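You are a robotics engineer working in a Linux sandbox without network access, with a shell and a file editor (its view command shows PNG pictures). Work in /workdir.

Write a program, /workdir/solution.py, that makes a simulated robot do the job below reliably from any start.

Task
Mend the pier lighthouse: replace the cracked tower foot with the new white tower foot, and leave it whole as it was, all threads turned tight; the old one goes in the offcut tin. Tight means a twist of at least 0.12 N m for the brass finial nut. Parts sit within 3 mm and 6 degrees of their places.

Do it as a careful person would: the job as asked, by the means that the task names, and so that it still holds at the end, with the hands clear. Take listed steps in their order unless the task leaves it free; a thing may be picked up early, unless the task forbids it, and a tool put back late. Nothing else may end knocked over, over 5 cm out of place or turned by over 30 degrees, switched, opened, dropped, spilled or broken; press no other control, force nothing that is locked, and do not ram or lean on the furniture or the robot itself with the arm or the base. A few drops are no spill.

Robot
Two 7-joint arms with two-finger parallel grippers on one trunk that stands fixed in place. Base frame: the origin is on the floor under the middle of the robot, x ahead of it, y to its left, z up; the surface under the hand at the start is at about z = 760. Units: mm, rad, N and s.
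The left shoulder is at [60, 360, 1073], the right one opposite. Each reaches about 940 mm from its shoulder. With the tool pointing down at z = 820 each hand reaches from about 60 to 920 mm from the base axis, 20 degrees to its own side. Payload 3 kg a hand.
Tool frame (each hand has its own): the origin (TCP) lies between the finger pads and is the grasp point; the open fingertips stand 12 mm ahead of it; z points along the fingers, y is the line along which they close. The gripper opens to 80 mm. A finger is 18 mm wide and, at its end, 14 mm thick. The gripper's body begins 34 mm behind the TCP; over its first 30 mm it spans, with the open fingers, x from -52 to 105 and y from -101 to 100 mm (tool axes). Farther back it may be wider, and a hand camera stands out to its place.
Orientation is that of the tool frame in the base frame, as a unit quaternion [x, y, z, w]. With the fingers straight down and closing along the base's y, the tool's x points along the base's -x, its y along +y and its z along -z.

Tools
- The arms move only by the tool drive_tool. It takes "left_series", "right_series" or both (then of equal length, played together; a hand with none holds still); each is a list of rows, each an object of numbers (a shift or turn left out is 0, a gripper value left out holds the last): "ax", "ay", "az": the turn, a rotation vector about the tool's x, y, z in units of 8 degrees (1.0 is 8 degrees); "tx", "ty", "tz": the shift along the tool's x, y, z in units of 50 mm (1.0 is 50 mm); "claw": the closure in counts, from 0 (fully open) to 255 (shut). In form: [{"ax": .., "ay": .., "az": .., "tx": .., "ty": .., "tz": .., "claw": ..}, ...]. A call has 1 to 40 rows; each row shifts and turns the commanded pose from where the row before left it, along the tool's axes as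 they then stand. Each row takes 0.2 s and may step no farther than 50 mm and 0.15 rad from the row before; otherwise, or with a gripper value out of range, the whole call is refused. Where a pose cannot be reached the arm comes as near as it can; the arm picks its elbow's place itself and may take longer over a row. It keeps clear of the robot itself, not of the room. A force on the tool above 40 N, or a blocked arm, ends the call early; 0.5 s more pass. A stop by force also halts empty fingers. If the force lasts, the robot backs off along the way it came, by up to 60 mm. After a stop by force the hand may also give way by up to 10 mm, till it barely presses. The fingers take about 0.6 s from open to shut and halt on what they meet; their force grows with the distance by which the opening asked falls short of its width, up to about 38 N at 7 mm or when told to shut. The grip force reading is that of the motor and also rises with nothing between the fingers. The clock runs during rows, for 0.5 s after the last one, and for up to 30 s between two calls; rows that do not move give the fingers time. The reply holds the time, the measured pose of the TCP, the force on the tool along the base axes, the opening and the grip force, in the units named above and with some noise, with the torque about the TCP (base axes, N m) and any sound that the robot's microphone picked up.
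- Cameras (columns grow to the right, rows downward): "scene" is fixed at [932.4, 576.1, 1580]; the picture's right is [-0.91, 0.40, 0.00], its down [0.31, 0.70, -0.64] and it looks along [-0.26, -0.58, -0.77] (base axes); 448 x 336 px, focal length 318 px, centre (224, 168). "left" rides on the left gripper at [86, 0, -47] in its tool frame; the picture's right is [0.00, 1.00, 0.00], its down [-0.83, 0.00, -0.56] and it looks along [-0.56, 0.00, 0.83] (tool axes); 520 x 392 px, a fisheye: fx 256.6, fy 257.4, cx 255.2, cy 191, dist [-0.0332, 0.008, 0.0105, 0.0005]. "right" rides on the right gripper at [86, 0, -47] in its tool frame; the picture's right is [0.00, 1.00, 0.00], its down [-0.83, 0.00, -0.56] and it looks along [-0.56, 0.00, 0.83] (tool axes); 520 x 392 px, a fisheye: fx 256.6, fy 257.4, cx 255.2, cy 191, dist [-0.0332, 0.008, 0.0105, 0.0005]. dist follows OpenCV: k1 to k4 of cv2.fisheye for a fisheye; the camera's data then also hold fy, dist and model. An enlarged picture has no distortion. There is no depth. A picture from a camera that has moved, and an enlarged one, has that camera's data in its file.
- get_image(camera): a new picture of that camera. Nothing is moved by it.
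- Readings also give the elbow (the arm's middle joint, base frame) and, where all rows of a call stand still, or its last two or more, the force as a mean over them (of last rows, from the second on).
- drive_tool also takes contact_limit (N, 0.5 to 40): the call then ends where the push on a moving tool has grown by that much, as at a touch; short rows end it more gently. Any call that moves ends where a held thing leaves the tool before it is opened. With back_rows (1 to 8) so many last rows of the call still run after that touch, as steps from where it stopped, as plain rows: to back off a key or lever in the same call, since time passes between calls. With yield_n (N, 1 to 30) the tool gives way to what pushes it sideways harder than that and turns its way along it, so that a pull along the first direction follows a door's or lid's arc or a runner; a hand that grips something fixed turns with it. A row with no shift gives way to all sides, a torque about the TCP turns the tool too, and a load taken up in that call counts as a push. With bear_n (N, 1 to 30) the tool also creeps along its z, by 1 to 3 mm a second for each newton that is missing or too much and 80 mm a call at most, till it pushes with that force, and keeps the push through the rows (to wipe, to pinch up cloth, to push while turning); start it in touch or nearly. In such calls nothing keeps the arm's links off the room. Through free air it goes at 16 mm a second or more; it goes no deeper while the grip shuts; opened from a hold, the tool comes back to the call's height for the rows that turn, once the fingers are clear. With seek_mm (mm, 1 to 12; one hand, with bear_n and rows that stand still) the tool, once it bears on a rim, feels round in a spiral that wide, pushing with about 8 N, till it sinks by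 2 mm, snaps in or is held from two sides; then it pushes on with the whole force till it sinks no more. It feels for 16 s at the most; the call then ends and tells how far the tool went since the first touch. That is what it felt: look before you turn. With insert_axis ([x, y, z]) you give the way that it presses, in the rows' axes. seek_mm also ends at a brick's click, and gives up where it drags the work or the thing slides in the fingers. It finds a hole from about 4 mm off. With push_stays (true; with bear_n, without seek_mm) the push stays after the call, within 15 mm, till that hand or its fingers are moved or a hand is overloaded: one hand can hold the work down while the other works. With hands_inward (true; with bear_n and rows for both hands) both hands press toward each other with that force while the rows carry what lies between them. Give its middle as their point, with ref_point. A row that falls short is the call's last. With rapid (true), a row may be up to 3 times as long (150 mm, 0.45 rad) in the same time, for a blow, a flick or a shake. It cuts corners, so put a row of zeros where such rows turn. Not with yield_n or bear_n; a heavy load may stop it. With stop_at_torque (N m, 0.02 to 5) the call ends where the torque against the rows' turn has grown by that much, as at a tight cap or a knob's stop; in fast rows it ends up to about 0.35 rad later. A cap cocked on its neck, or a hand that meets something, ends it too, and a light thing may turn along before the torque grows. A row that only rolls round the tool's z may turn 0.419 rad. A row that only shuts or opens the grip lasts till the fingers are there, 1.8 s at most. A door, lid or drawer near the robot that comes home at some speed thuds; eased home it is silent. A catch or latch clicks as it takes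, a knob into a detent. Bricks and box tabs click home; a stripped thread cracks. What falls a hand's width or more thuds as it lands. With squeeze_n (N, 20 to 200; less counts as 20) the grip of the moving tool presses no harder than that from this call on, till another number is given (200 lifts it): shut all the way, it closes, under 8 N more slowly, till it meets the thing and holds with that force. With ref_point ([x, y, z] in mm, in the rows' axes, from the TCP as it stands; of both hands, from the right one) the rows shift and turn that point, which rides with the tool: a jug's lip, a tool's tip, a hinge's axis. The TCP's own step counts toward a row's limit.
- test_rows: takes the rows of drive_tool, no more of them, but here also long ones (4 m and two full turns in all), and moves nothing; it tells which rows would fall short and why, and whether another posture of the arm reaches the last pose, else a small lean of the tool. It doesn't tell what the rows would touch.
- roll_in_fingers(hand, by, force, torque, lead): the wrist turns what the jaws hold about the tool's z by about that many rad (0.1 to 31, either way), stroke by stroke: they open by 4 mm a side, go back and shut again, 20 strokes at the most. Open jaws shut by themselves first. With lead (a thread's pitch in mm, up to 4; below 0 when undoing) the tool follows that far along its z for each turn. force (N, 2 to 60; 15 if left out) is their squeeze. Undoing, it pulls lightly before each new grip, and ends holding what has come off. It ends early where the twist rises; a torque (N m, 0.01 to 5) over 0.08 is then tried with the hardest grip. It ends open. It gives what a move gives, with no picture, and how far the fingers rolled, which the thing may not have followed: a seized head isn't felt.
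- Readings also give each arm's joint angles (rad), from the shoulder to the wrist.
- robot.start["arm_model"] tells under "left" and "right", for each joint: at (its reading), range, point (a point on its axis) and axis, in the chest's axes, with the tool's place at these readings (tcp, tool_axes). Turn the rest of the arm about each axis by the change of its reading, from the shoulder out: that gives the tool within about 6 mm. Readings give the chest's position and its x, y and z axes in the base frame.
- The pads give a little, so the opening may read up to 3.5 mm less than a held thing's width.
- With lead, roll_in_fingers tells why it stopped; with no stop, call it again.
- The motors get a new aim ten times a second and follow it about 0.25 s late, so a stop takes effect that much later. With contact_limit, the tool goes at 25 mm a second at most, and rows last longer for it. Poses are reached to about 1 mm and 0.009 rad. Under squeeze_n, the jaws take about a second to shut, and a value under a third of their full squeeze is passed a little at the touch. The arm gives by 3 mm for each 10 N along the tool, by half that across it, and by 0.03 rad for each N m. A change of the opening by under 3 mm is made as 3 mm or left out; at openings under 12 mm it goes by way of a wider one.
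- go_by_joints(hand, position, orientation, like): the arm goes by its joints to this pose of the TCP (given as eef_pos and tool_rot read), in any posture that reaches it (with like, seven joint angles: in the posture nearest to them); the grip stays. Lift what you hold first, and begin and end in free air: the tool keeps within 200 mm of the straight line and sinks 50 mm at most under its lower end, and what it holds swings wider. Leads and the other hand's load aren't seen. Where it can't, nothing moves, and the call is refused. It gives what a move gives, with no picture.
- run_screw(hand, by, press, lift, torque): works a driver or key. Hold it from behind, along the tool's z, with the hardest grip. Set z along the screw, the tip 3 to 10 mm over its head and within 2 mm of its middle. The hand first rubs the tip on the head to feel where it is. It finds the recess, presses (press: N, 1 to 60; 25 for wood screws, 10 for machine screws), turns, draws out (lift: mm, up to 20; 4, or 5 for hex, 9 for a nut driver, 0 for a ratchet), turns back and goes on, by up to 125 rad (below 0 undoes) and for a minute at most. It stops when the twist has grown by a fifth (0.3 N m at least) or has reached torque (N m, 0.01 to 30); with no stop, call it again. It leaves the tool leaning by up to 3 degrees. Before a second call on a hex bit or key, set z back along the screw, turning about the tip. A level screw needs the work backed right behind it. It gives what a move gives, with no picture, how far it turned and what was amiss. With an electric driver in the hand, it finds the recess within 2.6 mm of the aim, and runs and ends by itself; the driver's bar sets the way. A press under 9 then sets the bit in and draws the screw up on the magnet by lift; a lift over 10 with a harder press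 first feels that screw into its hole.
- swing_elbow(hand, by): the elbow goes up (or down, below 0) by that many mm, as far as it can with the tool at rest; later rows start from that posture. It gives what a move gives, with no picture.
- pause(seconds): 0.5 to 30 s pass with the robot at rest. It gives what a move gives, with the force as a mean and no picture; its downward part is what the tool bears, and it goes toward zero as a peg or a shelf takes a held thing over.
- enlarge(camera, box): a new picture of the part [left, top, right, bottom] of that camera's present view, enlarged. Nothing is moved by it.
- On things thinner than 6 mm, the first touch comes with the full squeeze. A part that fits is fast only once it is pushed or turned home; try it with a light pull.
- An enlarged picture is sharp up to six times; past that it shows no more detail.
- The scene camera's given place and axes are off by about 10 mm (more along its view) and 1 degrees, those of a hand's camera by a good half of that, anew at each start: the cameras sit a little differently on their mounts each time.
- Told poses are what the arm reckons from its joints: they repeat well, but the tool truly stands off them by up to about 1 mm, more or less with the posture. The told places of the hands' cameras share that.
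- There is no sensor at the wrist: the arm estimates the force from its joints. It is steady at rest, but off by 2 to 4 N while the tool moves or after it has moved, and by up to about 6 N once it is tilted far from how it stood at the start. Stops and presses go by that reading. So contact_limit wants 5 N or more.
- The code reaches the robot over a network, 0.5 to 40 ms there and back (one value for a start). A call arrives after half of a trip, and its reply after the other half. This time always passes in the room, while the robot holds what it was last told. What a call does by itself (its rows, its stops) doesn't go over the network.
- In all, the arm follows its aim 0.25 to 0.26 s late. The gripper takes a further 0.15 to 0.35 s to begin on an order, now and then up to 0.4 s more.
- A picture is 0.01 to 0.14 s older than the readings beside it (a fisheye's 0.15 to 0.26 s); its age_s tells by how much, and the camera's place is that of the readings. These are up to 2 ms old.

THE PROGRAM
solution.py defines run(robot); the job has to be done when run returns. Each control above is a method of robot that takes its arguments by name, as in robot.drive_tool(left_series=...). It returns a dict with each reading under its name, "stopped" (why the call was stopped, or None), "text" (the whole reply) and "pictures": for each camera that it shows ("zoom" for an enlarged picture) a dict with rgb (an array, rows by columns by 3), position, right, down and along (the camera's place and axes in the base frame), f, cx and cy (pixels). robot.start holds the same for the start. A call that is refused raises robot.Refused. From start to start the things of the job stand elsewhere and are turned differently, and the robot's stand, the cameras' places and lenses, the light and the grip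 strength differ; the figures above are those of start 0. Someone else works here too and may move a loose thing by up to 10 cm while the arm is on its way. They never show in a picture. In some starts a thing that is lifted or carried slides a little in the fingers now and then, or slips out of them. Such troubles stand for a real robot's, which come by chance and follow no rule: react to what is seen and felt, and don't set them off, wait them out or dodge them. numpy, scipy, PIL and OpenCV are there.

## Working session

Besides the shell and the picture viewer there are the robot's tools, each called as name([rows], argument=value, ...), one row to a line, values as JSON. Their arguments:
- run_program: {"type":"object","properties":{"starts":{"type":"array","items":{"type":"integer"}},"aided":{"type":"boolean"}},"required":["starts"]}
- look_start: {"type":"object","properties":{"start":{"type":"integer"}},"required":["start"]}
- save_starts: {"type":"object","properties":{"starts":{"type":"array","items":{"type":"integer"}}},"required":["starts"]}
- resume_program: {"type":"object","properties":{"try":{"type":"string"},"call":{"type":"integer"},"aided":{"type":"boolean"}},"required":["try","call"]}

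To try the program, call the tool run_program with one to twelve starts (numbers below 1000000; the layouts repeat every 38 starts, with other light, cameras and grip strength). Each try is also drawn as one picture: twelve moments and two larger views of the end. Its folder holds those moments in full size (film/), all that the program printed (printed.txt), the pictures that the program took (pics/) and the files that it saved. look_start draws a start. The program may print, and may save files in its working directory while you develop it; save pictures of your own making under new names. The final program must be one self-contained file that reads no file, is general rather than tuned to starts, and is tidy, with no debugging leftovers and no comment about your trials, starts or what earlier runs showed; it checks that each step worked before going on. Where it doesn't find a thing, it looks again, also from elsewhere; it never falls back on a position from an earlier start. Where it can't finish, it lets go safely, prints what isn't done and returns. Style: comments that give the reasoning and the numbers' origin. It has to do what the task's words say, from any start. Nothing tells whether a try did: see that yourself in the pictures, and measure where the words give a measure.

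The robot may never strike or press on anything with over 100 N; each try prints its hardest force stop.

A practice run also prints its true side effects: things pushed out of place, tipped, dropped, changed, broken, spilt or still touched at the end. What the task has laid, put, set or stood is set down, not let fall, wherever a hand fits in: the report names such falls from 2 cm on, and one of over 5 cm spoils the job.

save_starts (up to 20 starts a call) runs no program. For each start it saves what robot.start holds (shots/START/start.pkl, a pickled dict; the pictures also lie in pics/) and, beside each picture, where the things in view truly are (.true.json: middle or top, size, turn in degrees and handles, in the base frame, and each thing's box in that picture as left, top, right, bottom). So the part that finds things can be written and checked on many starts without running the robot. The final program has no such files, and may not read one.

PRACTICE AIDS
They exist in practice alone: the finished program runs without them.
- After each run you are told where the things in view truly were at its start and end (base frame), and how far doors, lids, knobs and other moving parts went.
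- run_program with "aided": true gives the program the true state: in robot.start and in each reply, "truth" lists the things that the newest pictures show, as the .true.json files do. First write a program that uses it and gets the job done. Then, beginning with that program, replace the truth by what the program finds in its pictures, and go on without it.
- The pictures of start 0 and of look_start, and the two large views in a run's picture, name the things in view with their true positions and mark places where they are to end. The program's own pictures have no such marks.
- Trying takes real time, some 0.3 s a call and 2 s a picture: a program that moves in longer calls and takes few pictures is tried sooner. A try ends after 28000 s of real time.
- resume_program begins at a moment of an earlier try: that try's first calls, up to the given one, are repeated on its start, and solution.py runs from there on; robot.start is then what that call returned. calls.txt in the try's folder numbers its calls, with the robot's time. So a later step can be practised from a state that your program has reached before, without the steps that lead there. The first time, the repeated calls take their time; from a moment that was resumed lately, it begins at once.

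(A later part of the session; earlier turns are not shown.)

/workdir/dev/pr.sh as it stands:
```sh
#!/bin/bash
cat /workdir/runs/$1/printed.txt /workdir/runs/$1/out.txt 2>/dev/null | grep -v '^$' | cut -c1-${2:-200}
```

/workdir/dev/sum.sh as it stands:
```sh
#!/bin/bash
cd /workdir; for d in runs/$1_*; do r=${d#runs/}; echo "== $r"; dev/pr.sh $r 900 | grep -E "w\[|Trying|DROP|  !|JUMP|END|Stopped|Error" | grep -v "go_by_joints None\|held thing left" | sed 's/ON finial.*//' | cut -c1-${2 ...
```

run_program(starts=[418,455,456,473,493,3005,3006,3007,3008,3009,3010,3011], aided=true)

```text
start 418: the program ran to its end; ended at 1065 s after 689 calls; force stops 0; side effects: none; picture: runs/031_start418/film.png
truly, at the start (base frame, mm): model pier middle [761.0, -169.0, 832.0], turned 135.0 degrees; white tower foot middle [915.0, -247.0, 778.0], turned 110.0 degrees; red tower top middle [761.0, -169.0, 833.0], turned 135.0 degrees; black gallery middle [761.0, -169.0, 856.0], turned 135.0 degrees; yellow lantern middle [761.0, -169.0, 869.0], turned 135.0 degrees; green roof middle [761.0, -169.0, 888.0], turned 135.0 degrees; brass finial nut middle [761.0, -169.0, 906.0], turned 135.0 degrees; cracked tower foot middle [761.0, -169.0, 800.0], turned 135.0 degrees; offcut tin top [850.0, 310.0, 761.0], turned 90.0 degrees; model submarine middle [481.0, -15.0, 859.0], turned 93.0 degrees; model aircraft carrier middle [465.0, -204.0, 856.0], turned 90.0 degrees; tiny mid-size delta jet middle [555.0, -309.0, 786.0], turned 90.0 degrees; tiny swept-wing attack jet middle [556.0, -278.0, 786.0], turned 89.0 degrees; tiny wide-winged bomber middle [553.0, -220.0, 788.0], turned 90.0 degrees; aircraft sprue middle [576.0, -256.0, 778.0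], turned 90.0 degrees; ship nameplate middle [534.0, -206.0, 786.0], turned 90.0 degrees
truly, at the end (base frame, mm): model pier middle [761.0, -169.0, 832.0], turned 135.0 degrees; white tower foot middle [761.0, -169.0, 800.0], turned 135.0 degrees; red tower top middle [761.0, -169.0, 833.0], turned 135.0 degrees; black gallery middle [761.0, -169.0, 856.0], turned 135.0 degrees; yellow lantern middle [761.0, -169.0, 869.0], turned 134.0 degrees; green roof middle [761.0, -169.0, 888.0], turned 129.0 degrees; brass finial nut middle [761.0, -169.0, 906.0], turned -131.0 degrees; cracked tower foot middle [849.0, 308.0, 782.0], turned 115.0 degrees; offcut tin top [850.0, 310.0, 761.0], turned 90.0 degrees; dial middle [580.0, 410.0, 808.0], turned to 0.0 degrees (shut 0.0, open 355.0); kitchen timer middle [580.0, 410.0, 777.0], turned 90.0 degrees; tiny mid-size delta jet middle [555.0, -309.0, 786.0], turned 90.0 degrees; model aircraft carrier middle [465.0, -204.0, 856.0], turned 90.0 degrees; wooden display base middle [450.0, -219.0, 775.0], turned 90.0 degrees; masking tape middle [600.0, 550.0, 772.0], turned 90.0 degrees; aircraft sprue middle [576.0, -256.0, 778.0], turned 90.0 degrees
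truly, parts that move: dial turns from 0 (shut) to 355 (open) degrees: 0 at the start, 0 to 0 on the way, 0 at the end; booklet cover turns from 0 (shut) to 180 (open) degrees: -0 at the start, -0 to -0 on the way, -0 at the end; middle table drawer slides from 0 (shut) to 310 (open) mm: 0 at the start, 0 to 0 on the way, 0 at the end

start 455: the program ran to its end; ended at 1135 s after 728 calls; force stops 0; side effects: none; picture: runs/031_start455/film.png
truly, at the start (base frame, mm): model pier middle [801.0, -138.0, 832.0], turned 152.0 degrees; white tower foot middle [947.0, -214.0, 778.0], turned 113.0 degrees; red tower top middle [801.0, -138.0, 833.0], turned 152.0 degrees; black gallery middle [801.0, -138.0, 856.0], turned 152.0 degrees; yellow lantern middle [801.0, -138.0, 869.0], turned 152.0 degrees; green roof middle [801.0, -138.0, 888.0], turned 152.0 degrees; brass finial nut middle [801.0, -138.0, 906.0], turned 152.0 degrees; cracked tower foot middle [801.0, -138.0, 800.0], turned 152.0 degrees; offcut tin top [850.0, 310.0, 761.0], turned 90.0 degrees; model aircraft carrier middle [465.0, -204.0, 856.0], turned 90.0 degrees; model submarine middle [481.0, -15.0, 859.0], turned 93.0 degrees; tiny swept-wing attack jet middle [556.0, -278.0, 786.0], turned 89.0 degrees; tiny mid-size delta jet middle [555.0, -309.0, 786.0], turned 90.0 degrees; tiny wide-winged bomber middle [553.0, -220.0, 788.0], turned 90.0 degrees; ship nameplate middle [534.0, -206.0, 786.0], turned 90.0 degrees; wooden display base middle [450.0, -219.0, 775.0], turned 90.0 degrees
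truly, at the end (base frame, mm): model pier middle [802.0, -137.0, 832.0], turned 151.0 degrees; white tower foot middle [802.0, -136.0, 800.0], turned 92.0 degrees; red tower top middle [802.0, -136.0, 833.0], turned 151.0 degrees; black gallery middle [802.0, -137.0, 856.0], turned 152.0 degrees; yellow lantern middle [802.0, -136.0, 869.0], turned 152.0 degrees; green roof middle [802.0, -136.0, 888.0], turned 152.0 degrees; brass finial nut middle [802.0, -137.0, 906.0], turned -121.0 degrees; cracked tower foot middle [849.0, 308.0, 782.0], turned 100.0 degrees; offcut tin top [850.0, 310.0, 761.0], turned 90.0 degrees; dial middle [580.0, 410.0, 808.0], turned to 0.0 degrees (shut 0.0, open 355.0); kitchen timer middle [580.0, 410.0, 777.0], turned 90.0 degrees; tiny mid-size delta jet middle [555.0, -309.0, 786.0], turned 90.0 degrees; model aircraft carrier middle [465.0, -204.0, 856.0], turned 90.0 degrees; tiny swept-wing attack jet middle [556.0, -278.0, 786.0], turned 89.0 degrees; tiny radar housing middle [557.0, -321.0, 767.0], turned 90.0 degrees; wooden display base middle [450.0, -219.0, 775.0], turned 90.0 degrees
truly, parts that move: dial turns from 0 (shut) to 355 (open) degrees: 0 at the start, 0 to 0 on the way, 0 at the end; kitchen scale tare button slides from 0 (shut) to 2 (open) mm: -0 at the start, -0 to -0 on the way, -0 at the end; booklet cover turns from 0 (shut) to 180 (open) degrees: -0 at the start, -0 to -0 on the way, -0 at the end; right table drawer slides from 0 (shut) to 310 (open) mm: 0 at the start, 0 to 0 on the way, 0 at the end; middle table drawer slides from 0 (shut) to 310 (open) mm: 0 at the start, 0 to 0 on the way, 0 at the end

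start 456: the program ran to its end; ended at 1062 s after 675 calls; force stops 0; side effects: none; picture: runs/031_start456/film.png
truly, at the start (base frame, mm): model pier middle [761.0, -169.0, 832.0], turned 135.0 degrees; white tower foot middle [915.0, -247.0, 778.0], turned 110.0 degrees; red tower top middle [761.0, -169.0, 833.0], turned 135.0 degrees; black gallery middle [761.0, -169.0, 856.0], turned 135.0 degrees; yellow lantern middle [761.0, -169.0, 869.0], turned 135.0 degrees; green roof middle [761.0, -169.0, 888.0], turned 135.0 degrees; brass finial nut middle [761.0, -169.0, 906.0], turned 135.0 degrees; cracked tower foot middle [761.0, -169.0, 800.0], turned 135.0 degrees; offcut tin top [850.0, 310.0, 761.0], turned 90.0 degrees; tiny mid-size delta jet middle [555.0, -309.0, 786.0], turned 90.0 degrees; tiny swept-wing attack jet middle [556.0, -278.0, 786.0], turned 89.0 degrees; aircraft sprue middle [576.0, -256.0, 778.0], turned 90.0 degrees; tiny wide delta jet middle [601.0, -310.0, 768.0], turned 90.0 degrees; tiny wide-winged bomber middle [553.0, -220.0, 788.0], turned 90.0 degrees; long dark runner middle [569.0, -284.0, 765.0], turned 90.0 degrees; tiny short-winged fighter middle [602.0, -273.0, 768.0], turned 90.0 degrees
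truly, at the end (base frame, mm): model pier middle [762.0, -169.0, 832.0], turned 135.0 degrees; white tower foot middle [762.0, -169.0, 800.0], turned 134.0 degrees; red tower top middle [762.0, -169.0, 833.0], turned 137.0 degrees; black gallery middle [762.0, -169.0, 856.0], turned 135.0 degrees; yellow lantern middle [762.0, -169.0, 869.0], turned 140.0 degrees; green roof middle [762.0, -169.0, 888.0], turned 89.0 degrees; brass finial nut middle [762.0, -169.0, 906.0], turned -163.0 degrees; cracked tower foot middle [847.0, 309.0, 782.0], turned 40.0 degrees; offcut tin top [850.0, 310.0, 761.0], turned 90.0 degrees; dial middle [580.0, 410.0, 808.0], turned to 0.0 degrees (shut 0.0, open 355.0); kitchen timer middle [580.0, 410.0, 777.0], turned 90.0 degrees; tiny mid-size delta jet middle [555.0, -309.0, 786.0], turned 90.0 degrees; model aircraft carrier middle [465.0, -204.0, 856.0], turned 90.0 degrees; wooden display base middle [450.0, -219.0, 775.0], turned 90.0 degrees; masking tape middle [600.0, 550.0, 772.0], turned 90.0 degrees; aircraft sprue middle [576.0, -256.0, 778.0], turned 90.0 degrees
truly, parts that move: dial turns from 0 (shut) to 355 (open) degrees: 0 at the start, 0 to 0 on the way, 0 at the end; booklet cover turns from 0 (shut) to 180 (open) degrees: -0 at the start, -0 to -0 on the way, -0 at the end; middle table drawer slides from 0 (shut) to 310 (open) mm: 0 at the start, 0 to 0 on the way, 0 at the end

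start 473: the program ran to its end; ended at 951 s after 630 calls; force stops 0; side effects: none; picture: runs/031_start473/film.png
truly, at the start (base frame, mm): model pier middle [787.0, -186.0, 832.0], turned 145.0 degrees; white tower foot middle [925.0, -277.0, 778.0], turned 105.0 degrees; red tower top middle [787.0, -186.0, 833.0], turned 145.0 degrees; black gallery middle [787.0, -186.0, 856.0], turned 145.0 degrees; yellow lantern middle [787.0, -186.0, 869.0], turned 145.0 degrees; green roof middle [787.0, -186.0, 888.0], turned 145.0 degrees; brass finial nut middle [787.0, -186.0, 906.0], turned 145.0 degrees; cracked tower foot middle [787.0, -186.0, 800.0], turned 145.0 degrees; offcut tin top [850.0, 310.0, 761.0], turned 90.0 degrees; model submarine middle [481.0, -15.0, 859.0], turned 93.0 degrees; model aircraft carrier middle [465.0, -204.0, 856.0], turned 90.0 degrees; light runner with three pins middle [582.0, 45.0, 765.0], turned 90.0 degrees; thick dark runner with an end pin middle [569.0, 13.0, 765.0], turned 90.0 degrees; long light runner with a short branch middle [592.0, 20.0, 765.0], turned 90.0 degrees; booklet cover middle [636.0, 70.0, 763.0], turned to -0.0 degrees (shut 0.0, open 180.0); instruction booklet middle [636.0, 70.0, 761.0], turned 89.0 degrees
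truly, at the end (base frame, mm): model pier middle [787.0, -187.0, 832.0], turned 145.0 degrees; white tower foot middle [787.0, -187.0, 800.0], turned 145.0 degrees; red tower top middle [787.0, -187.0, 833.0], turned 140.0 degrees; black gallery middle [787.0, -187.0, 856.0], turned 100.0 degrees; yellow lantern middle [787.0, -187.0, 869.0], turned 145.0 degrees; green roof middle [787.0, -187.0, 888.0], turned 138.0 degrees; brass finial nut middle [787.0, -187.0, 906.0], turned -122.0 degrees; cracked tower foot middle [846.0, 309.0, 782.0], turned 154.0 degrees; offcut tin top [850.0, 310.0, 761.0], turned 90.0 degrees; dial middle [580.0, 410.0, 808.0], turned to 0.0 degrees (shut 0.0, open 355.0); kitchen timer middle [580.0, 410.0, 777.0], turned 90.0 degrees; tiny mid-size delta jet middle [555.0, -309.0, 786.0], turned 90.0 degrees; model aircraft carrier middle [461.0, -206.0, 856.0], turned 95.0 degrees; wooden display base middle [450.0, -219.0, 775.0], turned 90.0 degrees; masking tape middle [600.0, 550.0, 772.0], turned 90.0 degrees; aircraft sprue middle [576.0, -256.0, 778.0], turned 90.0 degrees
truly, parts that move: booklet cover turns from 0 (shut) to 180 (open) degrees: -0 at the start, -0 to -0 on the way, -0 at the end; dial turns from 0 (shut) to 355 (open) degrees: 0 at the start, 0 to 0 on the way, 0 at the end; kitchen scale tare button slides from 0 (shut) to 2 (open) mm: -0 at the start, -0 to -0 on the way, -0 at the end; middle table drawer slides from 0 (shut) to 310 (open) mm: 0 at the start, 0 to 0 on the way, 0 at the end

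start 493: the program ran to its end; ended at 969 s after 635 calls; force stops 0; side effects: none; picture: runs/031_start493/film.png
truly, at the start (base frame, mm): model pier middle [801.0, -138.0, 832.0], turned 152.0 degrees; white tower foot middle [947.0, -214.0, 778.0], turned 113.0 degrees; red tower top middle [801.0, -138.0, 833.0], turned 152.0 degrees; black gallery middle [801.0, -138.0, 856.0], turned 152.0 degrees; yellow lantern middle [801.0, -138.0, 869.0], turned 152.0 degrees; green roof middle [801.0, -138.0, 888.0], turned 152.0 degrees; brass finial nut middle [801.0, -138.0, 906.0], turned 152.0 degrees; cracked tower foot middle [801.0, -138.0, 800.0], turned 152.0 degrees; offcut tin top [850.0, 310.0, 761.0], turned 90.0 degrees; model submarine middle [481.0, -15.0, 859.0], turned 93.0 degrees; plain light sprue rod middle [571.0, 60.0, 764.0], turned 90.0 degrees; light runner with three pins middle [582.0, 45.0, 765.0], turned 90.0 degrees; booklet cover middle [636.0, 70.0, 763.0], turned to -0.0 degrees (shut 0.0, open 180.0); instruction booklet middle [636.0, 70.0, 761.0], turned 89.0 degrees; tiny swept-wing attack jet middle [556.0, -278.0, 786.0], turned 89.0 degrees; tiny mid-size delta jet middle [555.0, -309.0, 786.0], turned 90.0 degrees
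truly, at the end (base frame, mm): model pier middle [802.0, -138.0, 832.0], turned 152.0 degrees; white tower foot middle [801.0, -138.0, 800.0], turned 93.0 degrees; red tower top middle [802.0, -138.0, 833.0], turned 151.0 degrees; black gallery middle [802.0, -138.0, 856.0], turned 151.0 degrees; yellow lantern middle [802.0, -138.0, 869.0], turned 151.0 degrees; green roof middle [802.0, -137.0, 888.0], turned 144.0 degrees; brass finial nut middle [802.0, -138.0, 906.0], turned 135.0 degrees; cracked tower foot middle [850.0, 311.0, 782.0], turned 175.0 degrees; offcut tin top [850.0, 310.0, 761.0], turned 90.0 degrees; dial middle [580.0, 410.0, 808.0], turned to 0.0 degrees (shut 0.0, open 355.0); kitchen timer middle [580.0, 410.0, 777.0], turned 90.0 degrees; tiny mid-size delta jet middle [555.0, -309.0, 786.0], turned 90.0 degrees; model aircraft carrier middle [465.0, -204.0, 856.0], turned 90.0 degrees; wooden display base middle [450.0, -219.0, 775.0], turned 90.0 degrees; masking tape middle [600.0, 550.0, 772.0], turned 90.0 degrees; aircraft sprue middle [576.0, -256.0, 778.0], turned 90.0 degrees
truly, parts that move: booklet cover turns from 0 (shut) to 180 (open) degrees: -0 at the start, -0 to -0 on the way, -0 at the end; dial turns from 0 (shut) to 355 (open) degrees: 0 at the start, 0 to 0 on the way, 0 at the end; kitchen scale tare button slides from 0 (shut) to 2 (open) mm: -0 at the start, -0 to -0 on the way, -0 at the end; middle table drawer slides from 0 (shut) to 310 (open) mm: 0 at the start, 0 to 0 on the way, 0 at the end

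start 3005: the program ran to its end; ended at 926 s after 611 calls; force stops 0; side effects: none; picture: runs/031_start3005/film.png
truly, at the start (base frame, mm): model pier middle [473.0, -147.0, 832.0], turned -67.0 degrees; white tower foot middle [561.0, -113.0, 778.0], turned -100.0 degrees; red tower top middle [473.0, -147.0, 833.0], turned -67.0 degrees; black gallery middle [473.0, -147.0, 856.0], turned -67.0 degrees; yellow lantern middle [473.0, -147.0, 869.0], turned -67.0 degrees; green roof middle [473.0, -147.0, 888.0], turned -67.0 degrees; brass finial nut middle [473.0, -147.0, 906.0], turned -67.0 degrees; cracked tower foot middle [473.0, -147.0, 800.0], turned -67.0 degrees; offcut tin top [600.0, -660.0, 761.0], turned -90.0 degrees; frigate hull middle [530.0, 90.0, 769.0], turned -93.0 degrees; destroyer hull middle [600.0, 100.0, 769.0], turned -78.0 degrees; cork sanding block middle [540.0, -500.0, 772.0], turned -82.0 degrees; tug hull middle [685.0, 100.0, 770.0], turned -85.0 degrees; tiny jet middle [540.0, -328.0, 764.0], turned -90.0 degrees; spare runner middle [540.0, -330.0, 762.0], turned -90.0 degrees
truly, at the end (base frame, mm): model pier middle [474.0, -148.0, 832.0], turned -67.0 degrees; white tower foot middle [474.0, -148.0, 800.0], turned 173.0 degrees; red tower top middle [474.0, -147.0, 833.0], turned -68.0 degrees; black gallery middle [474.0, -147.0, 856.0], turned -68.0 degrees; yellow lantern middle [474.0, -147.0, 869.0], turned -71.0 degrees; green roof middle [474.0, -147.0, 888.0], turned -71.0 degrees; brass finial nut middle [474.0, -148.0, 906.0], turned -62.0 degrees; cracked tower foot middle [601.0, -658.0, 782.0], turned -57.0 degrees; offcut tin top [600.0, -660.0, 761.0], turned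 -90.0 degrees; cork sanding block middle [540.0, -500.0, 772.0], turned -82.0 degrees; tiny jet middle [540.0, -328.0, 764.0], turned -90.0 degrees; spare runner middle [540.0, -330.0, 762.0], turned -90.0 degrees; blue detail brush middle [555.0, 319.0, 763.0], turned -93.0 degrees; red paint brush middle [595.0, 329.0, 763.0], turned -86.0 degrees; dusting brush middle [515.0, -670.0, 776.0], turned -87.0 degrees
truly, parts that move: left table drawer slides from 0 (shut) to 310 (open) mm: 0 at the start, 0 to 0 on the way, 0 at the end; middle table drawer slides from 0 (shut) to 310 (open) mm: 0 at the start, 0 to 0 on the way, 0 at the end; right table drawer slides from 0 (shut) to 310 (open) mm: 0 at the start, 0 to 0 on the way, 0 at the end; kitchen scale tare button slides from 0 (shut) to 2 (open) mm: -0 at the start, -0 to -0 on the way, -0 at the end; dial turns from 0 (shut) to 355 (open) degrees: 0 at the start, 0 to 0 on the way, 0 at the end; booklet cover turns from 0 (shut) to 180 (open) degrees: -0 at the start, -0 to -0 on the way, -0 at the end

start 3006: the program ran to its end; ended at 894 s after 558 calls; force stops 0; side effects: none; picture: runs/031_start3006/film.png
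truly, at the start (base frame, mm): model pier middle [587.0, -53.0, 832.0], turned -62.0 degrees; white tower foot middle [507.0, 56.0, 778.0], turned -70.0 degrees; red tower top middle [587.0, -53.0, 833.0], turned -62.0 degrees; black gallery middle [587.0, -53.0, 856.0], turned -62.0 degrees; yellow lantern middle [587.0, -53.0, 869.0], turned -62.0 degrees; green roof middle [587.0, -53.0, 888.0], turned -62.0 degrees; brass finial nut middle [587.0, -53.0, 906.0], turned -62.0 degrees; cracked tower foot middle [587.0, -53.0, 800.0], turned -62.0 degrees; offcut tin top [600.0, -560.0, 761.0], turned -90.0 degrees; frigate hull middle [530.0, 190.0, 769.0], turned -93.0 degrees; cork sanding block middle [540.0, -400.0, 772.0], turned -82.0 degrees; tiny jet middle [540.0, -228.0, 764.0], turned -90.0 degrees; spare runner middle [540.0, -230.0, 762.0], turned -90.0 degrees; destroyer hull middle [600.0, 200.0, 769.0], turned -78.0 degrees; tug hull middle [685.0, 200.0, 770.0], turned -85.0 degrees
truly, at the end (base frame, mm): model pier middle [586.0, -53.0, 832.0], turned -62.0 degrees; white tower foot middle [586.0, -54.0, 800.0], turned -2.0 degrees; red tower top middle [586.0, -54.0, 833.0], turned -64.0 degrees; black gallery middle [586.0, -54.0, 856.0], turned -64.0 degrees; yellow lantern middle [586.0, -54.0, 869.0], turned -64.0 degrees; green roof middle [586.0, -53.0, 888.0], turned -58.0 degrees; brass finial nut middle [586.0, -53.0, 906.0], turned 37.0 degrees; cracked tower foot middle [599.0, -560.0, 782.0], turned 23.0 degrees; offcut tin top [600.0, -560.0, 761.0], turned -90.0 degrees; cork sanding block middle [540.0, -400.0, 772.0], turned -82.0 degrees; blue detail brush middle [555.0, 419.0, 763.0], turned -93.0 degrees; dusting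 brush middle [515.0, -570.0, 776.0], turned -87.0 degrees; red paint brush middle [595.0, 429.0, 763.0], turned -86.0 degrees; offcut tin middle [600.0, -560.0, 774.0], turned -96.0 degrees; tiny jet middle [540.0, -228.0, 764.0], turned -90.0 degrees; spare runner middle [540.0, -230.0, 762.0], turned -90.0 degrees
truly, parts that move: kitchen scale tare button slides from 0 (shut) to 2 (open) mm: -0 at the start, -0 to -0 on the way, -0 at the end; booklet cover turns from 0 (shut) to 180 (open) degrees: -0 at the start, -0 to -0 on the way, -0 at the end; dial turns from 0 (shut) to 355 (open) degrees: 0 at the start, 0 to 0 on the way, 0 at the end

start 3007: the program ran to its end; ended at 910 s after 589 calls; force stops 0; side effects: none; picture: runs/031_start3007/film.png
truly, at the start (base frame, mm): model pier middle [410.0, -58.0, 832.0], turned -126.0 degrees; white tower foot middle [521.0, 49.0, 778.0], turned -103.0 degrees; red tower top middle [410.0, -58.0, 833.0], turned -126.0 degrees; black gallery middle [410.0, -58.0, 856.0], turned -126.0 degrees; yellow lantern middle [410.0, -58.0, 869.0], turned -126.0 degrees; green roof middle [410.0, -58.0, 888.0], turned -126.0 degrees; brass finial nut middle [410.0, -58.0, 906.0], turned -126.0 degrees; cracked tower foot middle [410.0, -58.0, 800.0], turned -126.0 degrees; offcut tin top [600.0, -560.0, 761.0], turned -90.0 degrees; cork sanding block middle [540.0, -400.0, 772.0], turned -82.0 degrees; frigate hull middle [530.0, 190.0, 769.0], turned -93.0 degrees; destroyer hull middle [600.0, 200.0, 769.0], turned -78.0 degrees; offcut tin middle [600.0, -560.0, 774.0], turned -96.0 degrees; dusting brush middle [515.0, -570.0, 776.0], turned -87.0 degrees; tiny jet middle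 [540.0, -228.0, 764.0], turned -90.0 degrees; spare runner middle [540.0, -230.0, 762.0], turned -90.0 degrees
truly, at the end (base frame, mm): model pier middle [410.0, -58.0, 832.0], turned -126.0 degrees; white tower foot middle [410.0, -59.0, 800.0], turned -125.0 degrees; red tower top middle [410.0, -58.0, 833.0], turned -120.0 degrees; black gallery middle [410.0, -58.0, 856.0], turned -126.0 degrees; yellow lantern middle [410.0, -58.0, 869.0], turned -126.0 degrees; green roof middle [410.0, -58.0, 888.0], turned -126.0 degrees; brass finial nut middle [410.0, -58.0, 906.0], turned -126.0 degrees; cracked tower foot middle [603.0, -559.0, 782.0], turned -101.0 degrees; offcut tin top [600.0, -560.0, 761.0], turned -90.0 degrees; cork sanding block middle [540.0, -400.0, 772.0], turned -82.0 degrees; blue detail brush middle [555.0, 419.0, 763.0], turned -93.0 degrees; dusting brush middle [515.0, -570.0, 776.0], turned -87.0 degrees; red paint brush middle [595.0, 429.0, 763.0], turned -86.0 degrees; offcut tin middle [600.0, -560.0, 774.0], turned -96.0 degrees; tiny jet middle [540.0, -228.0, 764.0], turned -90.0 degrees; spare runner middle [540.0, -230.0, 762.0], turned -90.0 degrees
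truly, parts that move: middle table drawer slides from 0 (shut) to 310 (open) mm: 0 at the start, 0 to 0 on the way, 0 at the end; kitchen scale tare button slides from 0 (shut) to 2 (open) mm: -0 at the start, -0 to -0 on the way, -0 at the end; right table drawer slides from 0 (shut) to 310 (open) mm: 0 at the start, 0 to 0 on the way, 0 at the end; booklet cover turns from 0 (shut) to 180 (open) degrees: -0 at the start, -0 to -0 on the way, -0 at the end; left table drawer slides from 0 (shut) to 310 (open) mm: 0 at the start, 0 to 0 on the way, 0 at the end; dial turns from 0 (shut) to 355 (open) degrees: 0 at the start, 0 to 0 on the way, 0 at the end

start 3008: the program ran to its end; ended at 909 s after 703 calls; force stops 0; side effects: none; picture: runs/031_start3008/film.png
truly, at the start (base frame, mm): model pier middle [698.0, -73.0, 832.0], turned -101.0 degrees; white tower foot middle [653.0, 57.0, 778.0], turned -85.0 degrees; red tower top middle [698.0, -73.0, 833.0], turned -101.0 degrees; black gallery middle [698.0, -73.0, 856.0], turned -101.0 degrees; yellow lantern middle [698.0, -73.0, 869.0], turned -101.0 degrees; green roof middle [698.0, -73.0, 888.0], turned -101.0 degrees; brass finial nut middle [698.0, -73.0, 906.0], turned -101.0 degrees; cracked tower foot middle [698.0, -73.0, 800.0], turned -101.0 degrees; offcut tin top [700.0, -560.0, 761.0], turned -90.0 degrees; cork sanding block middle [640.0, -400.0, 772.0], turned -82.0 degrees; frigate hull middle [630.0, 190.0, 769.0], turned -93.0 degrees; dusting brush middle [615.0, -570.0, 776.0], turned -87.0 degrees; destroyer hull middle [700.0, 200.0, 769.0], turned -78.0 degrees; offcut tin middle [700.0, -560.0, 774.0], turned -96.0 degrees; tug hull middle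 [785.0, 200.0, 770.0], turned -85.0 degrees; tiny jet middle [640.0, -228.0, 764.0], turned -90.0 degrees
truly, at the end (base frame, mm): model pier middle [698.0, -73.0, 832.0], turned -100.0 degrees; white tower foot middle [699.0, -73.0, 800.0], turned -101.0 degrees; red tower top middle [699.0, -73.0, 833.0], turned -102.0 degrees; black gallery middle [699.0, -73.0, 856.0], turned -101.0 degrees; yellow lantern middle [698.0, -73.0, 869.0], turned -98.0 degrees; green roof middle [698.0, -73.0, 888.0], turned -101.0 degrees; brass finial nut middle [499.0, -25.0, 768.0], turned -75.0 degrees; cracked tower foot middle [701.0, -561.0, 782.0], turned 163.0 degrees; offcut tin top [700.0, -560.0, 761.0], turned -90.0 degrees; offcut tin middle [700.0, -560.0, 774.0], turned -96.0 degrees; dusting brush middle [615.0, -570.0, 776.0], turned -87.0 degrees; microfibre cloth middle [703.0, -743.0, 763.0], its own corners [[610.0, -645.0, 763.0], [604.0, -830.0, 763.0], [790.0, -837.0, 763.0], [796.0, -651.0, 763.0]], 100% lying open; weighing tray middle [852.0, -730.0, 767.0], turned -90.0 degrees; cork sanding block middle [640.0, -400.0, 772.0], turned -82.0 degrees; dial middle [970.0, -660.0, 808.0], turned to 0.0 degrees (shut 0.0, open 355.0); kitchen timer middle [970.0, -660.0, 777.0], turned -90.0 degrees
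truly, parts that move: booklet cover turns from 0 (shut) to 180 (open) degrees: -0 at the start, -0 to -0 on the way, -0 at the end; dial turns from 0 (shut) to 355 (open) degrees: 0 at the start, 0 to 0 on the way, 0 at the end; middle table drawer slides from 0 (shut) to 310 (open) mm: 0 at the start, 0 to 0 on the way, 0 at the end; kitchen scale tare button slides from 0 (shut) to 2 (open) mm: -0 at the start, -0 to -0 on the way, -0 at the end; right table drawer slides from 0 (shut) to 310 (open) mm: 0 at the start, 0 to 0 on the way, 0 at the end

start 3009: the program ran to its end; ended at 1026 s after 663 calls; force stops 0; side effects: none; picture: runs/031_start3009/film.png
truly, at the start (base frame, mm): model pier middle [440.0, -113.0, 832.0], turned -79.0 degrees; white tower foot middle [498.0, 31.0, 778.0], turned -86.0 degrees; red tower top middle [440.0, -113.0, 833.0], turned -79.0 degrees; black gallery middle [440.0, -113.0, 856.0], turned -79.0 degrees; yellow lantern middle [440.0, -113.0, 869.0], turned -79.0 degrees; green roof middle [440.0, -113.0, 888.0], turned -79.0 degrees; brass finial nut middle [440.0, -113.0, 906.0], turned -79.0 degrees; cracked tower foot middle [440.0, -113.0, 800.0], turned -79.0 degrees; offcut tin top [600.0, -560.0, 761.0], turned -90.0 degrees; dusting brush middle [515.0, -570.0, 776.0], turned -87.0 degrees; cork sanding block middle [540.0, -400.0, 772.0], turned -82.0 degrees; offcut tin middle [600.0, -560.0, 774.0], turned -96.0 degrees; frigate hull middle [530.0, 190.0, 769.0], turned -93.0 degrees; destroyer hull middle [600.0, 200.0, 769.0], turned -78.0 degrees; tiny jet middle [540.0, -228.0, 764.0], turned -90.0 degrees; spare runner middle [540.0, -230.0, 762.0], turned -90.0 degrees
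truly, at the end (base frame, mm): model pier middle [440.0, -114.0, 832.0], turned -78.0 degrees; white tower foot middle [440.0, -114.0, 800.0], turned -78.0 degrees; red tower top middle [440.0, -114.0, 833.0], turned -79.0 degrees; black gallery middle [440.0, -114.0, 856.0], turned -79.0 degrees; yellow lantern middle [440.0, -114.0, 869.0], turned -79.0 degrees; green roof middle [440.0, -113.0, 888.0], turned -71.0 degrees; brass finial nut middle [440.0, -114.0, 906.0], turned -17.0 degrees; cracked tower foot middle [602.0, -560.0, 782.0], turned -175.0 degrees; offcut tin top [600.0, -560.0, 761.0], turned -90.0 degrees; cork sanding block middle [540.0, -400.0, 772.0], turned -82.0 degrees; blue detail brush middle [555.0, 419.0, 763.0], turned -93.0 degrees; dusting brush middle [515.0, -570.0, 776.0], turned -87.0 degrees; red paint brush middle [595.0, 429.0, 763.0], turned -86.0 degrees; offcut tin middle [600.0, -560.0, 774.0], turned -96.0 degrees; tiny jet middle [540.0, -228.0, 764.0], turned -90.0 degrees; spare runner middle [540.0, -230.0, 762.0], turned -90.0 degrees
truly, parts that move: kitchen scale tare button slides from 0 (shut) to 2 (open) mm: -0 at the start, -0 to -0 on the way, -0 at the end; middle table drawer slides from 0 (shut) to 310 (open) mm: 0 at the start, 0 to 0 on the way, 0 at the end; right table drawer slides from 0 (shut) to 310 (open) mm: 0 at the start, 0 to 0 on the way, 0 at the end; booklet cover turns from 0 (shut) to 180 (open) degrees: -0 at the start, -0 to -0 on the way, -0 at the end; dial turns from 0 (shut) to 355 (open) degrees: 0 at the start, 0 to 0 on the way, 0 at the end

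start 3010: the program ran to its end; ended at 869 s after 568 calls; force stops 0; side effects: none; picture: runs/031_start3010/film.png
truly, at the start (base frame, mm): model pier middle [569.0, -85.0, 832.0], turned -128.0 degrees; white tower foot middle [653.0, -5.0, 778.0], turned -109.0 degrees; red tower top middle [569.0, -85.0, 833.0], turned -128.0 degrees; black gallery middle [569.0, -85.0, 856.0], turned -128.0 degrees; yellow lantern middle [569.0, -85.0, 869.0], turned -128.0 degrees; green roof middle [569.0, -85.0, 888.0], turned -128.0 degrees; brass finial nut middle [569.0, -85.0, 906.0], turned -128.0 degrees; cracked tower foot middle [569.0, -85.0, 800.0], turned -128.0 degrees; offcut tin top [700.0, -560.0, 761.0], turned -90.0 degrees; cork sanding block middle [640.0, -400.0, 772.0], turned -82.0 degrees; frigate hull middle [630.0, 190.0, 769.0], turned -93.0 degrees; dusting brush middle [615.0, -570.0, 776.0], turned -87.0 degrees; destroyer hull middle [700.0, 200.0, 769.0], turned -78.0 degrees; offcut tin middle [700.0, -560.0, 774.0], turned -96.0 degrees; tiny jet middle [640.0, -228.0, 764.0], turned -90.0 degrees; spare runner middle [640.0, -230.0, 762.0], turned -90.0 degrees
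truly, at the end (base frame, mm): model pier middle [569.0, -84.0, 832.0], turned -128.0 degrees; white tower foot middle [569.0, -84.0, 800.0], turned -69.0 degrees; red tower top middle [569.0, -84.0, 833.0], turned -114.0 degrees; black gallery middle [569.0, -84.0, 856.0], turned -103.0 degrees; yellow lantern middle [569.0, -84.0, 869.0], turned -128.0 degrees; green roof middle [569.0, -84.0, 888.0], turned -128.0 degrees; brass finial nut middle [569.0, -84.0, 906.0], turned -119.0 degrees; cracked tower foot middle [699.0, -559.0, 782.0], turned 35.0 degrees; offcut tin top [700.0, -560.0, 761.0], turned -90.0 degrees; cork sanding block middle [640.0, -400.0, 772.0], turned -82.0 degrees; blue detail brush middle [655.0, 419.0, 763.0], turned -93.0 degrees; dusting brush middle [615.0, -570.0, 776.0], turned -87.0 degrees; red paint brush middle [695.0, 429.0, 763.0], turned -86.0 degrees
truly, parts that move: right table drawer slides from 0 (shut) to 310 (open) mm: 0 at the start, 0 to 0 on the way, 0 at the end; middle table drawer slides from 0 (shut) to 310 (open) mm: 0 at the start, 0 to 0 on the way, 0 at the end; dial turns from 0 (shut) to 355 (open) degrees: 0 at the start, 0 to 0 on the way, 0 at the end

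start 3011: the program ran to its end; ended at 877 s after 572 calls; force stops 0; side effects: none; picture: runs/031_start3011/film.png
truly, at the start (base frame, mm): model pier middle [613.0, -117.0, 832.0], turned -13.0 degrees; white tower foot middle [497.0, -12.0, 778.0], turned -66.0 degrees; red tower top middle [613.0, -117.0, 833.0], turned -13.0 degrees; black gallery middle [613.0, -117.0, 856.0], turned -13.0 degrees; yellow lantern middle [613.0, -117.0, 869.0], turned -13.0 degrees; green roof middle [613.0, -117.0, 888.0], turned -13.0 degrees; brass finial nut middle [613.0, -117.0, 906.0], turned -13.0 degrees; cracked tower foot middle [613.0, -117.0, 800.0], turned -13.0 degrees; offcut tin top [600.0, -560.0, 761.0], turned -90.0 degrees; cork sanding block middle [540.0, -400.0, 772.0], turned -82.0 degrees; tiny jet middle [540.0, -228.0, 764.0], turned -90.0 degrees; spare runner middle [540.0, -230.0, 762.0], turned -90.0 degrees; offcut tin middle [600.0, -560.0, 774.0], turned -96.0 degrees; dusting brush middle [515.0, -570.0, 776.0], turned -87.0 degrees; frigate hull middle [530.0, 190.0, 769.0], turned -93.0 degrees; destroyer hull middle [600.0, 200.0, 769.0], turned -78.0 degrees
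truly, at the end (base frame, mm): model pier middle [613.0, -118.0, 832.0], turned -13.0 degrees; white tower foot middle [613.0, -118.0, 800.0], turned -13.0 degrees; red tower top middle [613.0, -118.0, 833.0], turned -11.0 degrees; black gallery middle [613.0, -117.0, 856.0], turned -19.0 degrees; yellow lantern middle [613.0, -118.0, 869.0], turned -15.0 degrees; green roof middle [613.0, -117.0, 888.0], turned -15.0 degrees; brass finial nut middle [613.0, -118.0, 906.0], turned 71.0 degrees; cracked tower foot middle [601.0, -559.0, 782.0], turned -3.0 degrees; offcut tin top [600.0, -560.0, 761.0], turned -90.0 degrees; cork sanding block middle [540.0, -400.0, 772.0], turned -82.0 degrees; blue detail brush middle [555.0, 419.0, 763.0], turned -93.0 degrees; dusting brush middle [515.0, -570.0, 776.0], turned -87.0 degrees; red paint brush middle [595.0, 429.0, 763.0], turned -86.0 degrees; offcut tin middle [600.0, -560.0, 774.0], turned -96.0 degrees; tiny jet middle [540.0, -228.0, 764.0], turned -90.0 degrees; spare runner middle [540.0, -230.0, 762.0], turned -90.0 degrees
truly, parts that move: booklet cover turns from 0 (shut) to 180 (open) degrees: -0 at the start, -0 to -0 on the way, -0 at the end; dial turns from 0 (shut) to 355 (open) degrees: 0 at the start, 0 to 0 on the way, 0 at the end
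```

```bash
cd /workdir; dev/sum.sh 031 170 | grep -v "refused go_by" | head -100
```

```text
== 031_start3005
  ** JUMP 324 put_on/take/pick/grasp/approach:red tower top red tower top [320.0, -61.0, 775.0] [274.  12. 775.] 0
Trying again: the red tower top wasn't where it had been.
w[132/-67] w[98/-67] w[66/-69] w[32/-69] w[25/-69 T] w[14/-69 T] w[4/-69 T] 586 896.4 
611 926.4 END 5/-67 pier [ 1. -1.] 0.0 mod [0, -1, -4]
== 031_start3006
w[-126/-61] w[-160/-61] w[166/-61] w[132/-61] w[117/-61 T] w[105/-60 T] w[100/-68 T] 533 861.6 
558 893.7 END 99/-62 pier [-1.  0.] 0.0 mod [0, -2, -2]
== 031_start3007
  ** JUMP 302 put_on/take/pick/grasp/approach:red tower top red tower top [322.0, 140.0, 775.0] [413. 176. 775.] 0
Trying again: the red tower top wasn't where it had been.
w[134/-126] w[99/-126] w[64/-126] w[30/-126] w[20/-126 T] w[2/-129 T] w[0/-130 T] 564 878.5 
589 910.0 END 0/-126 pier [0. 0.] 0.0 mod [1, 0, 0]
== 031_start3008
Trying again: the lantern has slid in the fingers.
  ** JUMP 461 put_on/thread/approach:finial nut brass finial nut [539.0, -1.0, 770.0] [499. -25. 768.] 134
Trying again: the finial nut slipped out of the fingers.
Stopped: the finial nut is nowhere to be seen. Not done: put on the finial nut, set the pier straight, take the hands away.
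== 031_start3009
  ** JUMP 275 put_on/thread/approach:new foot white tower foot [497.0, 30.0, 778.0] [518. -61. 781.] 97
Trying again: the new foot slipped out of the fingers.
Trying again: the new foot had to be stood up.
Trying again: the lantern has slid in the fingers.
w[-161/-81] w[165/-81] w[131/-81] w[96/-81] w[83/-80 T] w[66/-81 T] w[61/-78 T] 638 993.4 
663 1026.1 END 61/-78 pier [ 0. -1.] 1.0 mod [0, -1, -1]
== 031_start3010
w[136/-128] w[102/-128] w[67/-128] w[32/-128] w[29/-128 T] w[23/-128 T] w[8/-122 T] 543 837.4 
568 869.1 END 9/-128 pier [0. 1.] 0.0 mod [-1, 2, 0]
== 031_start3011
  ** JUMP 320 put_on/take/pick/grasp/approach:gallery black gallery [421.0, -321.0, 768.0] [ 410. -232.  768.] 0
Trying again: the gallery wasn't where it had been.
w[-150/-14] w[176/-14] w[141/-14] w[108/-14 T] w[95/-12 T] w[84/-14 T] 547 846.4 
572 877.0 END 84/-13 pier [ 0. -1.] 0.0 mod [0, -6, -2]
== 031_start418
w[-135/134] w[-170/134] w[156/134] w[122/134] w[114/134 T] w[104/136 T] w[94/132 T] 664 1035.3 
689 1065.2 END 94/135 pier [0. 0.] 0.0 mod [0, 0, -1]
== 031_start455
  ** JUMP 302 discard/take/pick/grasp/approach:cracked foot cracked tower foot [797.0, 79.0, 778.0] [840. 147. 778.] 0
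Trying again: the cracked foot wasn't where it had been.
Trying again: the gallery had to be brought into the open.
w[-151/152] w[174/152] w[141/151] w[117/152 T] w[105/150 T] w[92/136] w[92/136 T] w[88/127 T] w[87/124 T] 703 1102.1 
728 1134.9 END 88/151 pier [1. 1.] -1.0 mod [1, 1, 1]
== 031_start456
w[-176/133] w[150/133] w[115/133] w[87/133] w[82/133 T] w[65/133 T] w[62/132 T] 650 1030.6 
675 1062.1 END 62/135 pier [1. 0.] 0.0 mod [-1, 0, 5]
== 031_start473
w[-154/142] w[172/142] w[137/142] w[113/139 T] w[95/134 T] w[94/113 T] 605 919.5 
630 951.0 END 93/145 pier [ 0. -1.] 0.0 mod [0, 0, 0]
== 031_start493
w[122/148] w[88/148] w[53/148] w[19/148] w[8/148 T] w[-1/148 T] w[-16/139 T] 610 936.9 
635 968.9 END -17/152 pier [1. 0.] 0.0 mod [1, -1, -1]
```

```bash
cd /workdir; dev/pr.sh 031_start3008 200 | tail -n +38 | head -90
```

```text
396 605.9   fit find_oblong [ 699.  -72.  760. -100.    0.] 0.63
Trying again: the lantern has slid in the fingers.
400 618.0 at put_on/take/pick/grasp/approach:lantern [ 719. -300.  783.] -107 j4 1.81
410 629.9 at put_on/thread/approach:lantern [699. -72. 880.] -106 j4 1.91
412 630.7 held lantern [ 0.23 -0.27 -1.2 ] tilt -0.4 (0) score 0.73
422 642.9 ON lantern [1. 0. 0. 2. 0.] mod 2 pier [ 699.  -74.  760. -100.    0.]
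427 653.9 at put_on/take/pick/grasp/approach:roof [ 541. -120.  776.] -90 j4 2.26
437 666.1 at put_on/thread/approach:roof [699. -74. 896.] -90 j4 1.77
439 666.8 held roof [-0.71 -0.25  1.09] tilt -0.3 (0) score 0.85
449 678.1 ON roof [ 0.  0.  0. -1.  0.] mod -1 pier [ 699.  -74.  760. -100.    0.]
454 689.8 at put_on/take/pick/grasp/approach:finial nut [540.   0. 774.] -60 j4 2.02
  ** JUMP 461 put_on/thread/approach:finial nut brass finial nut [539.0, -1.0, 770.0] [499. -25. 768.] 134
  ! 461 put_on/thread/approach:finial nut drive_tool thud stopped in row 8 (right hand): the held thing left the tool; the commanded pose is now the measured 
Trying again: the finial nut slipped out of the fingers.
470 709.9   fit find_oblong [ 699.  -72.  760. -100.    0.] 0.62
478 718.5   fit find_part [493. -20. 783. 319. 153.] 0.34
480 720.1   fit find_part [842. -96. 773.  15. 109.] 0.17
482 721.6   fit find_part [720. 107. 771. 131.  63.] 0.19
484 723.0   fit find_part [516.  82. 776. 143. 152.] -0.03
486 724.3   fit find_part [ 644. -196.  774.  180.  129.] 0.10
488 725.7   fit find_part [1002.  -76.  776.  180.  120.] 0.16
490 727.3   fit find_part [ 602. -131.  776.  148.  133.] -0.02
498 735.7   fit find_part [499. -29. 781.  73. 151.] 0.36
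500 737.3   fit find_part [803. -55. 774. 104.  89.] 0.13
502 738.5   fit find_part [621. 107. 781. 279. 148.] 0.19
504 740.1   fit find_part [ 507. -176.  770.   -6.   71.] -0.00
506 741.4   fit find_part [ 597. -137.  776.   51.  134.] -0.00
508 743.0   fit find_part [508.  67. 770. -19.  72.] 0.00
510 744.5   fit find_part [718.  -1. 774. 246. 133.] 0.05
512 745.9   fit find_part [733. -53. 769. 294.  88.] 0.11
520 756.1   fit find_part [499. -14. 785. 287. 146.] 0.36
522 757.7   fit find_part [539.  73. 770. 175.  88.] 0.02
524 759.3   fit find_part [ 726. -124.  770.  221.   84.] 0.11
526 760.6   fit find_part [ 800. -171.  772.  312.  123.] 0.19
528 761.8   fit find_part [420. -89. 770.  18.  79.] 0.01
530 763.5   fit find_part [724. 108. 770. 120.  76.] 0.17
532 765.1   fit find_part [ 506. -263.  770.  161.   86.] 0.03
534 766.4   fit find_part [627. 126. 776. 347. 147.] 0.18
542 774.9   fit find_part [490. -16. 781. 326. 145.] 0.30
544 776.5   fit find_part [304. -83. 770. 104.  89.] 0.07
546 778.1   fit find_part [548.  62. 777. 170. 121.] 0.02
548 779.5   fit find_part [317.  30. 761.  39.  17.] 0.18
550 781.1   fit find_part [729. 116. 773. 196. 124.] 0.16
552 782.5   fit find_part [242. 292. 770.   2.  74.] 0.04
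554 783.9   fit find_part [316. -30. 777. 312. 151.] 0.25
556 785.5   fit find_part [288. 143. 770. 179.  98.] 0.02
564 794.0   fit find_part [498. -31. 777.  98. 135.] 0.24
566 795.5   fit find_part [ 626. -299.  775.  150.  111.] 0.00
568 796.9   fit find_part [ 329. -317.  771.  176.   68.] 0.04
570 798.1   fit find_part [ 612. -192.  775.  270.   97.] 0.32
572 799.7   fit find_part [ 685. -103.  777.  182.  127.] -0.02
574 800.9   fit find_part [ 621. -349.  777.   -4.  141.] 0.21
576 802.5   fit find_part [ 600. -127.  776.  204.  130.] -0.03
578 803.9   fit find_part [ 540. -136.  770.  169.   82.] 0.02
586 814.1   fit find_part [1010. -102.  775.  176.  144.] -0.06
588 815.5   fit find_part [996.  -8. 760. -47. -10.] 0.21
590 817.1   fit find_part [788. 385. 772.  45.  91.] 0.29
592 818.8   fit find_part [991.  86. 779. 361. 144.] 0.18
594 820.4   fit find_part [965. -62. 769. 103.  83.] 0.24
596 821.8   fit find_part [781. 249. 769. 290.  65.] 0.28
598 823.5   fit find_part [711.  -7. 779. 260.  78.] 0.20
600 825.1   fit find_part [957.  17. 774. 174.  95.] 0.23
608 833.7   fit find_part [ 995. -289.  776.  182.  139.] 0.00
610 835.2   fit find_part [955. -78. 777. 174. 125.] 0.11
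612 836.4   fit find_part [ 949. -226.  775.   10.  141.] 0.27
614 837.9   fit find_part [ 716. -124.  751.    0.  -11.] 0.19
616 839.5   fit find_part [ 639. -351.  775.  295.  163.] 0.14
618 841.0   fit find_part [955. -48. 777. 320. 131.] 0.24
620 842.7   fit find_part [ 660. -423.  772.    8.   88.] 0.00
  ! refused go_by_joints it found no way there; nothing moved [322.2454702857665, 348.0287793646911, 1030.0]
  ! 632 find_part/likely_places/look_over:finial nut go_by_joints None None
642 858.8   fit find_part [792. 382. 771.  14.  84.] 0.23
644 860.4   fit find_part [854. 706. 759.  35.   7.] 0.19
646 861.9   fit find_part [718. 697. 772.  65.  82.] 0.11
648 863.6   fit find_part [802. 727. 776.  88. 120.] 0.25
650 865.2   fit find_part [1020.  443.  776.   26.  123.] 0.09
652 866.8   fit find_part [789. 431. 776. 325. 125.] 0.19
654 868.3   fit find_part [659. 490. 780.  33. 138.] 0.00
656 869.9   fit find_part [779. 237. 778.   6. 132.] 0.16
664 880.6   fit find_part [ 615. -607.  774.  173.  137.] -0.06
666 881.9   fit find_part [ 279. -544.  770.  180.   88.] 0.01
668 883.0   fit find_part [ 317. -586.  760.  -32.   18.] 0.24
670 884.6   fit find_part [ 314. -682.  772.   24.   90.] -0.00
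672 885.8   fit find_part [ 634. -419.  757.   20.   14.] 0.18
674 887.3   fit find_part [ 622. -705.  775.  131.  148.] -0.04
676 888.6   fit find_part [ 314. -514.  769.   94.   75.] 0.22
678 890.0   fit find_part [ 602. -454.  776.  208.  124.] -0.00
686 898.1   fit find_part [ 713. -626.  769.   67.   88.] 0.03
688 899.5   fit find_part [1089. -751.  777.  205.  139.] 0.01
690 900.7   fit find_part [ 626. -640.  767.   25.   79.] -0.12
```

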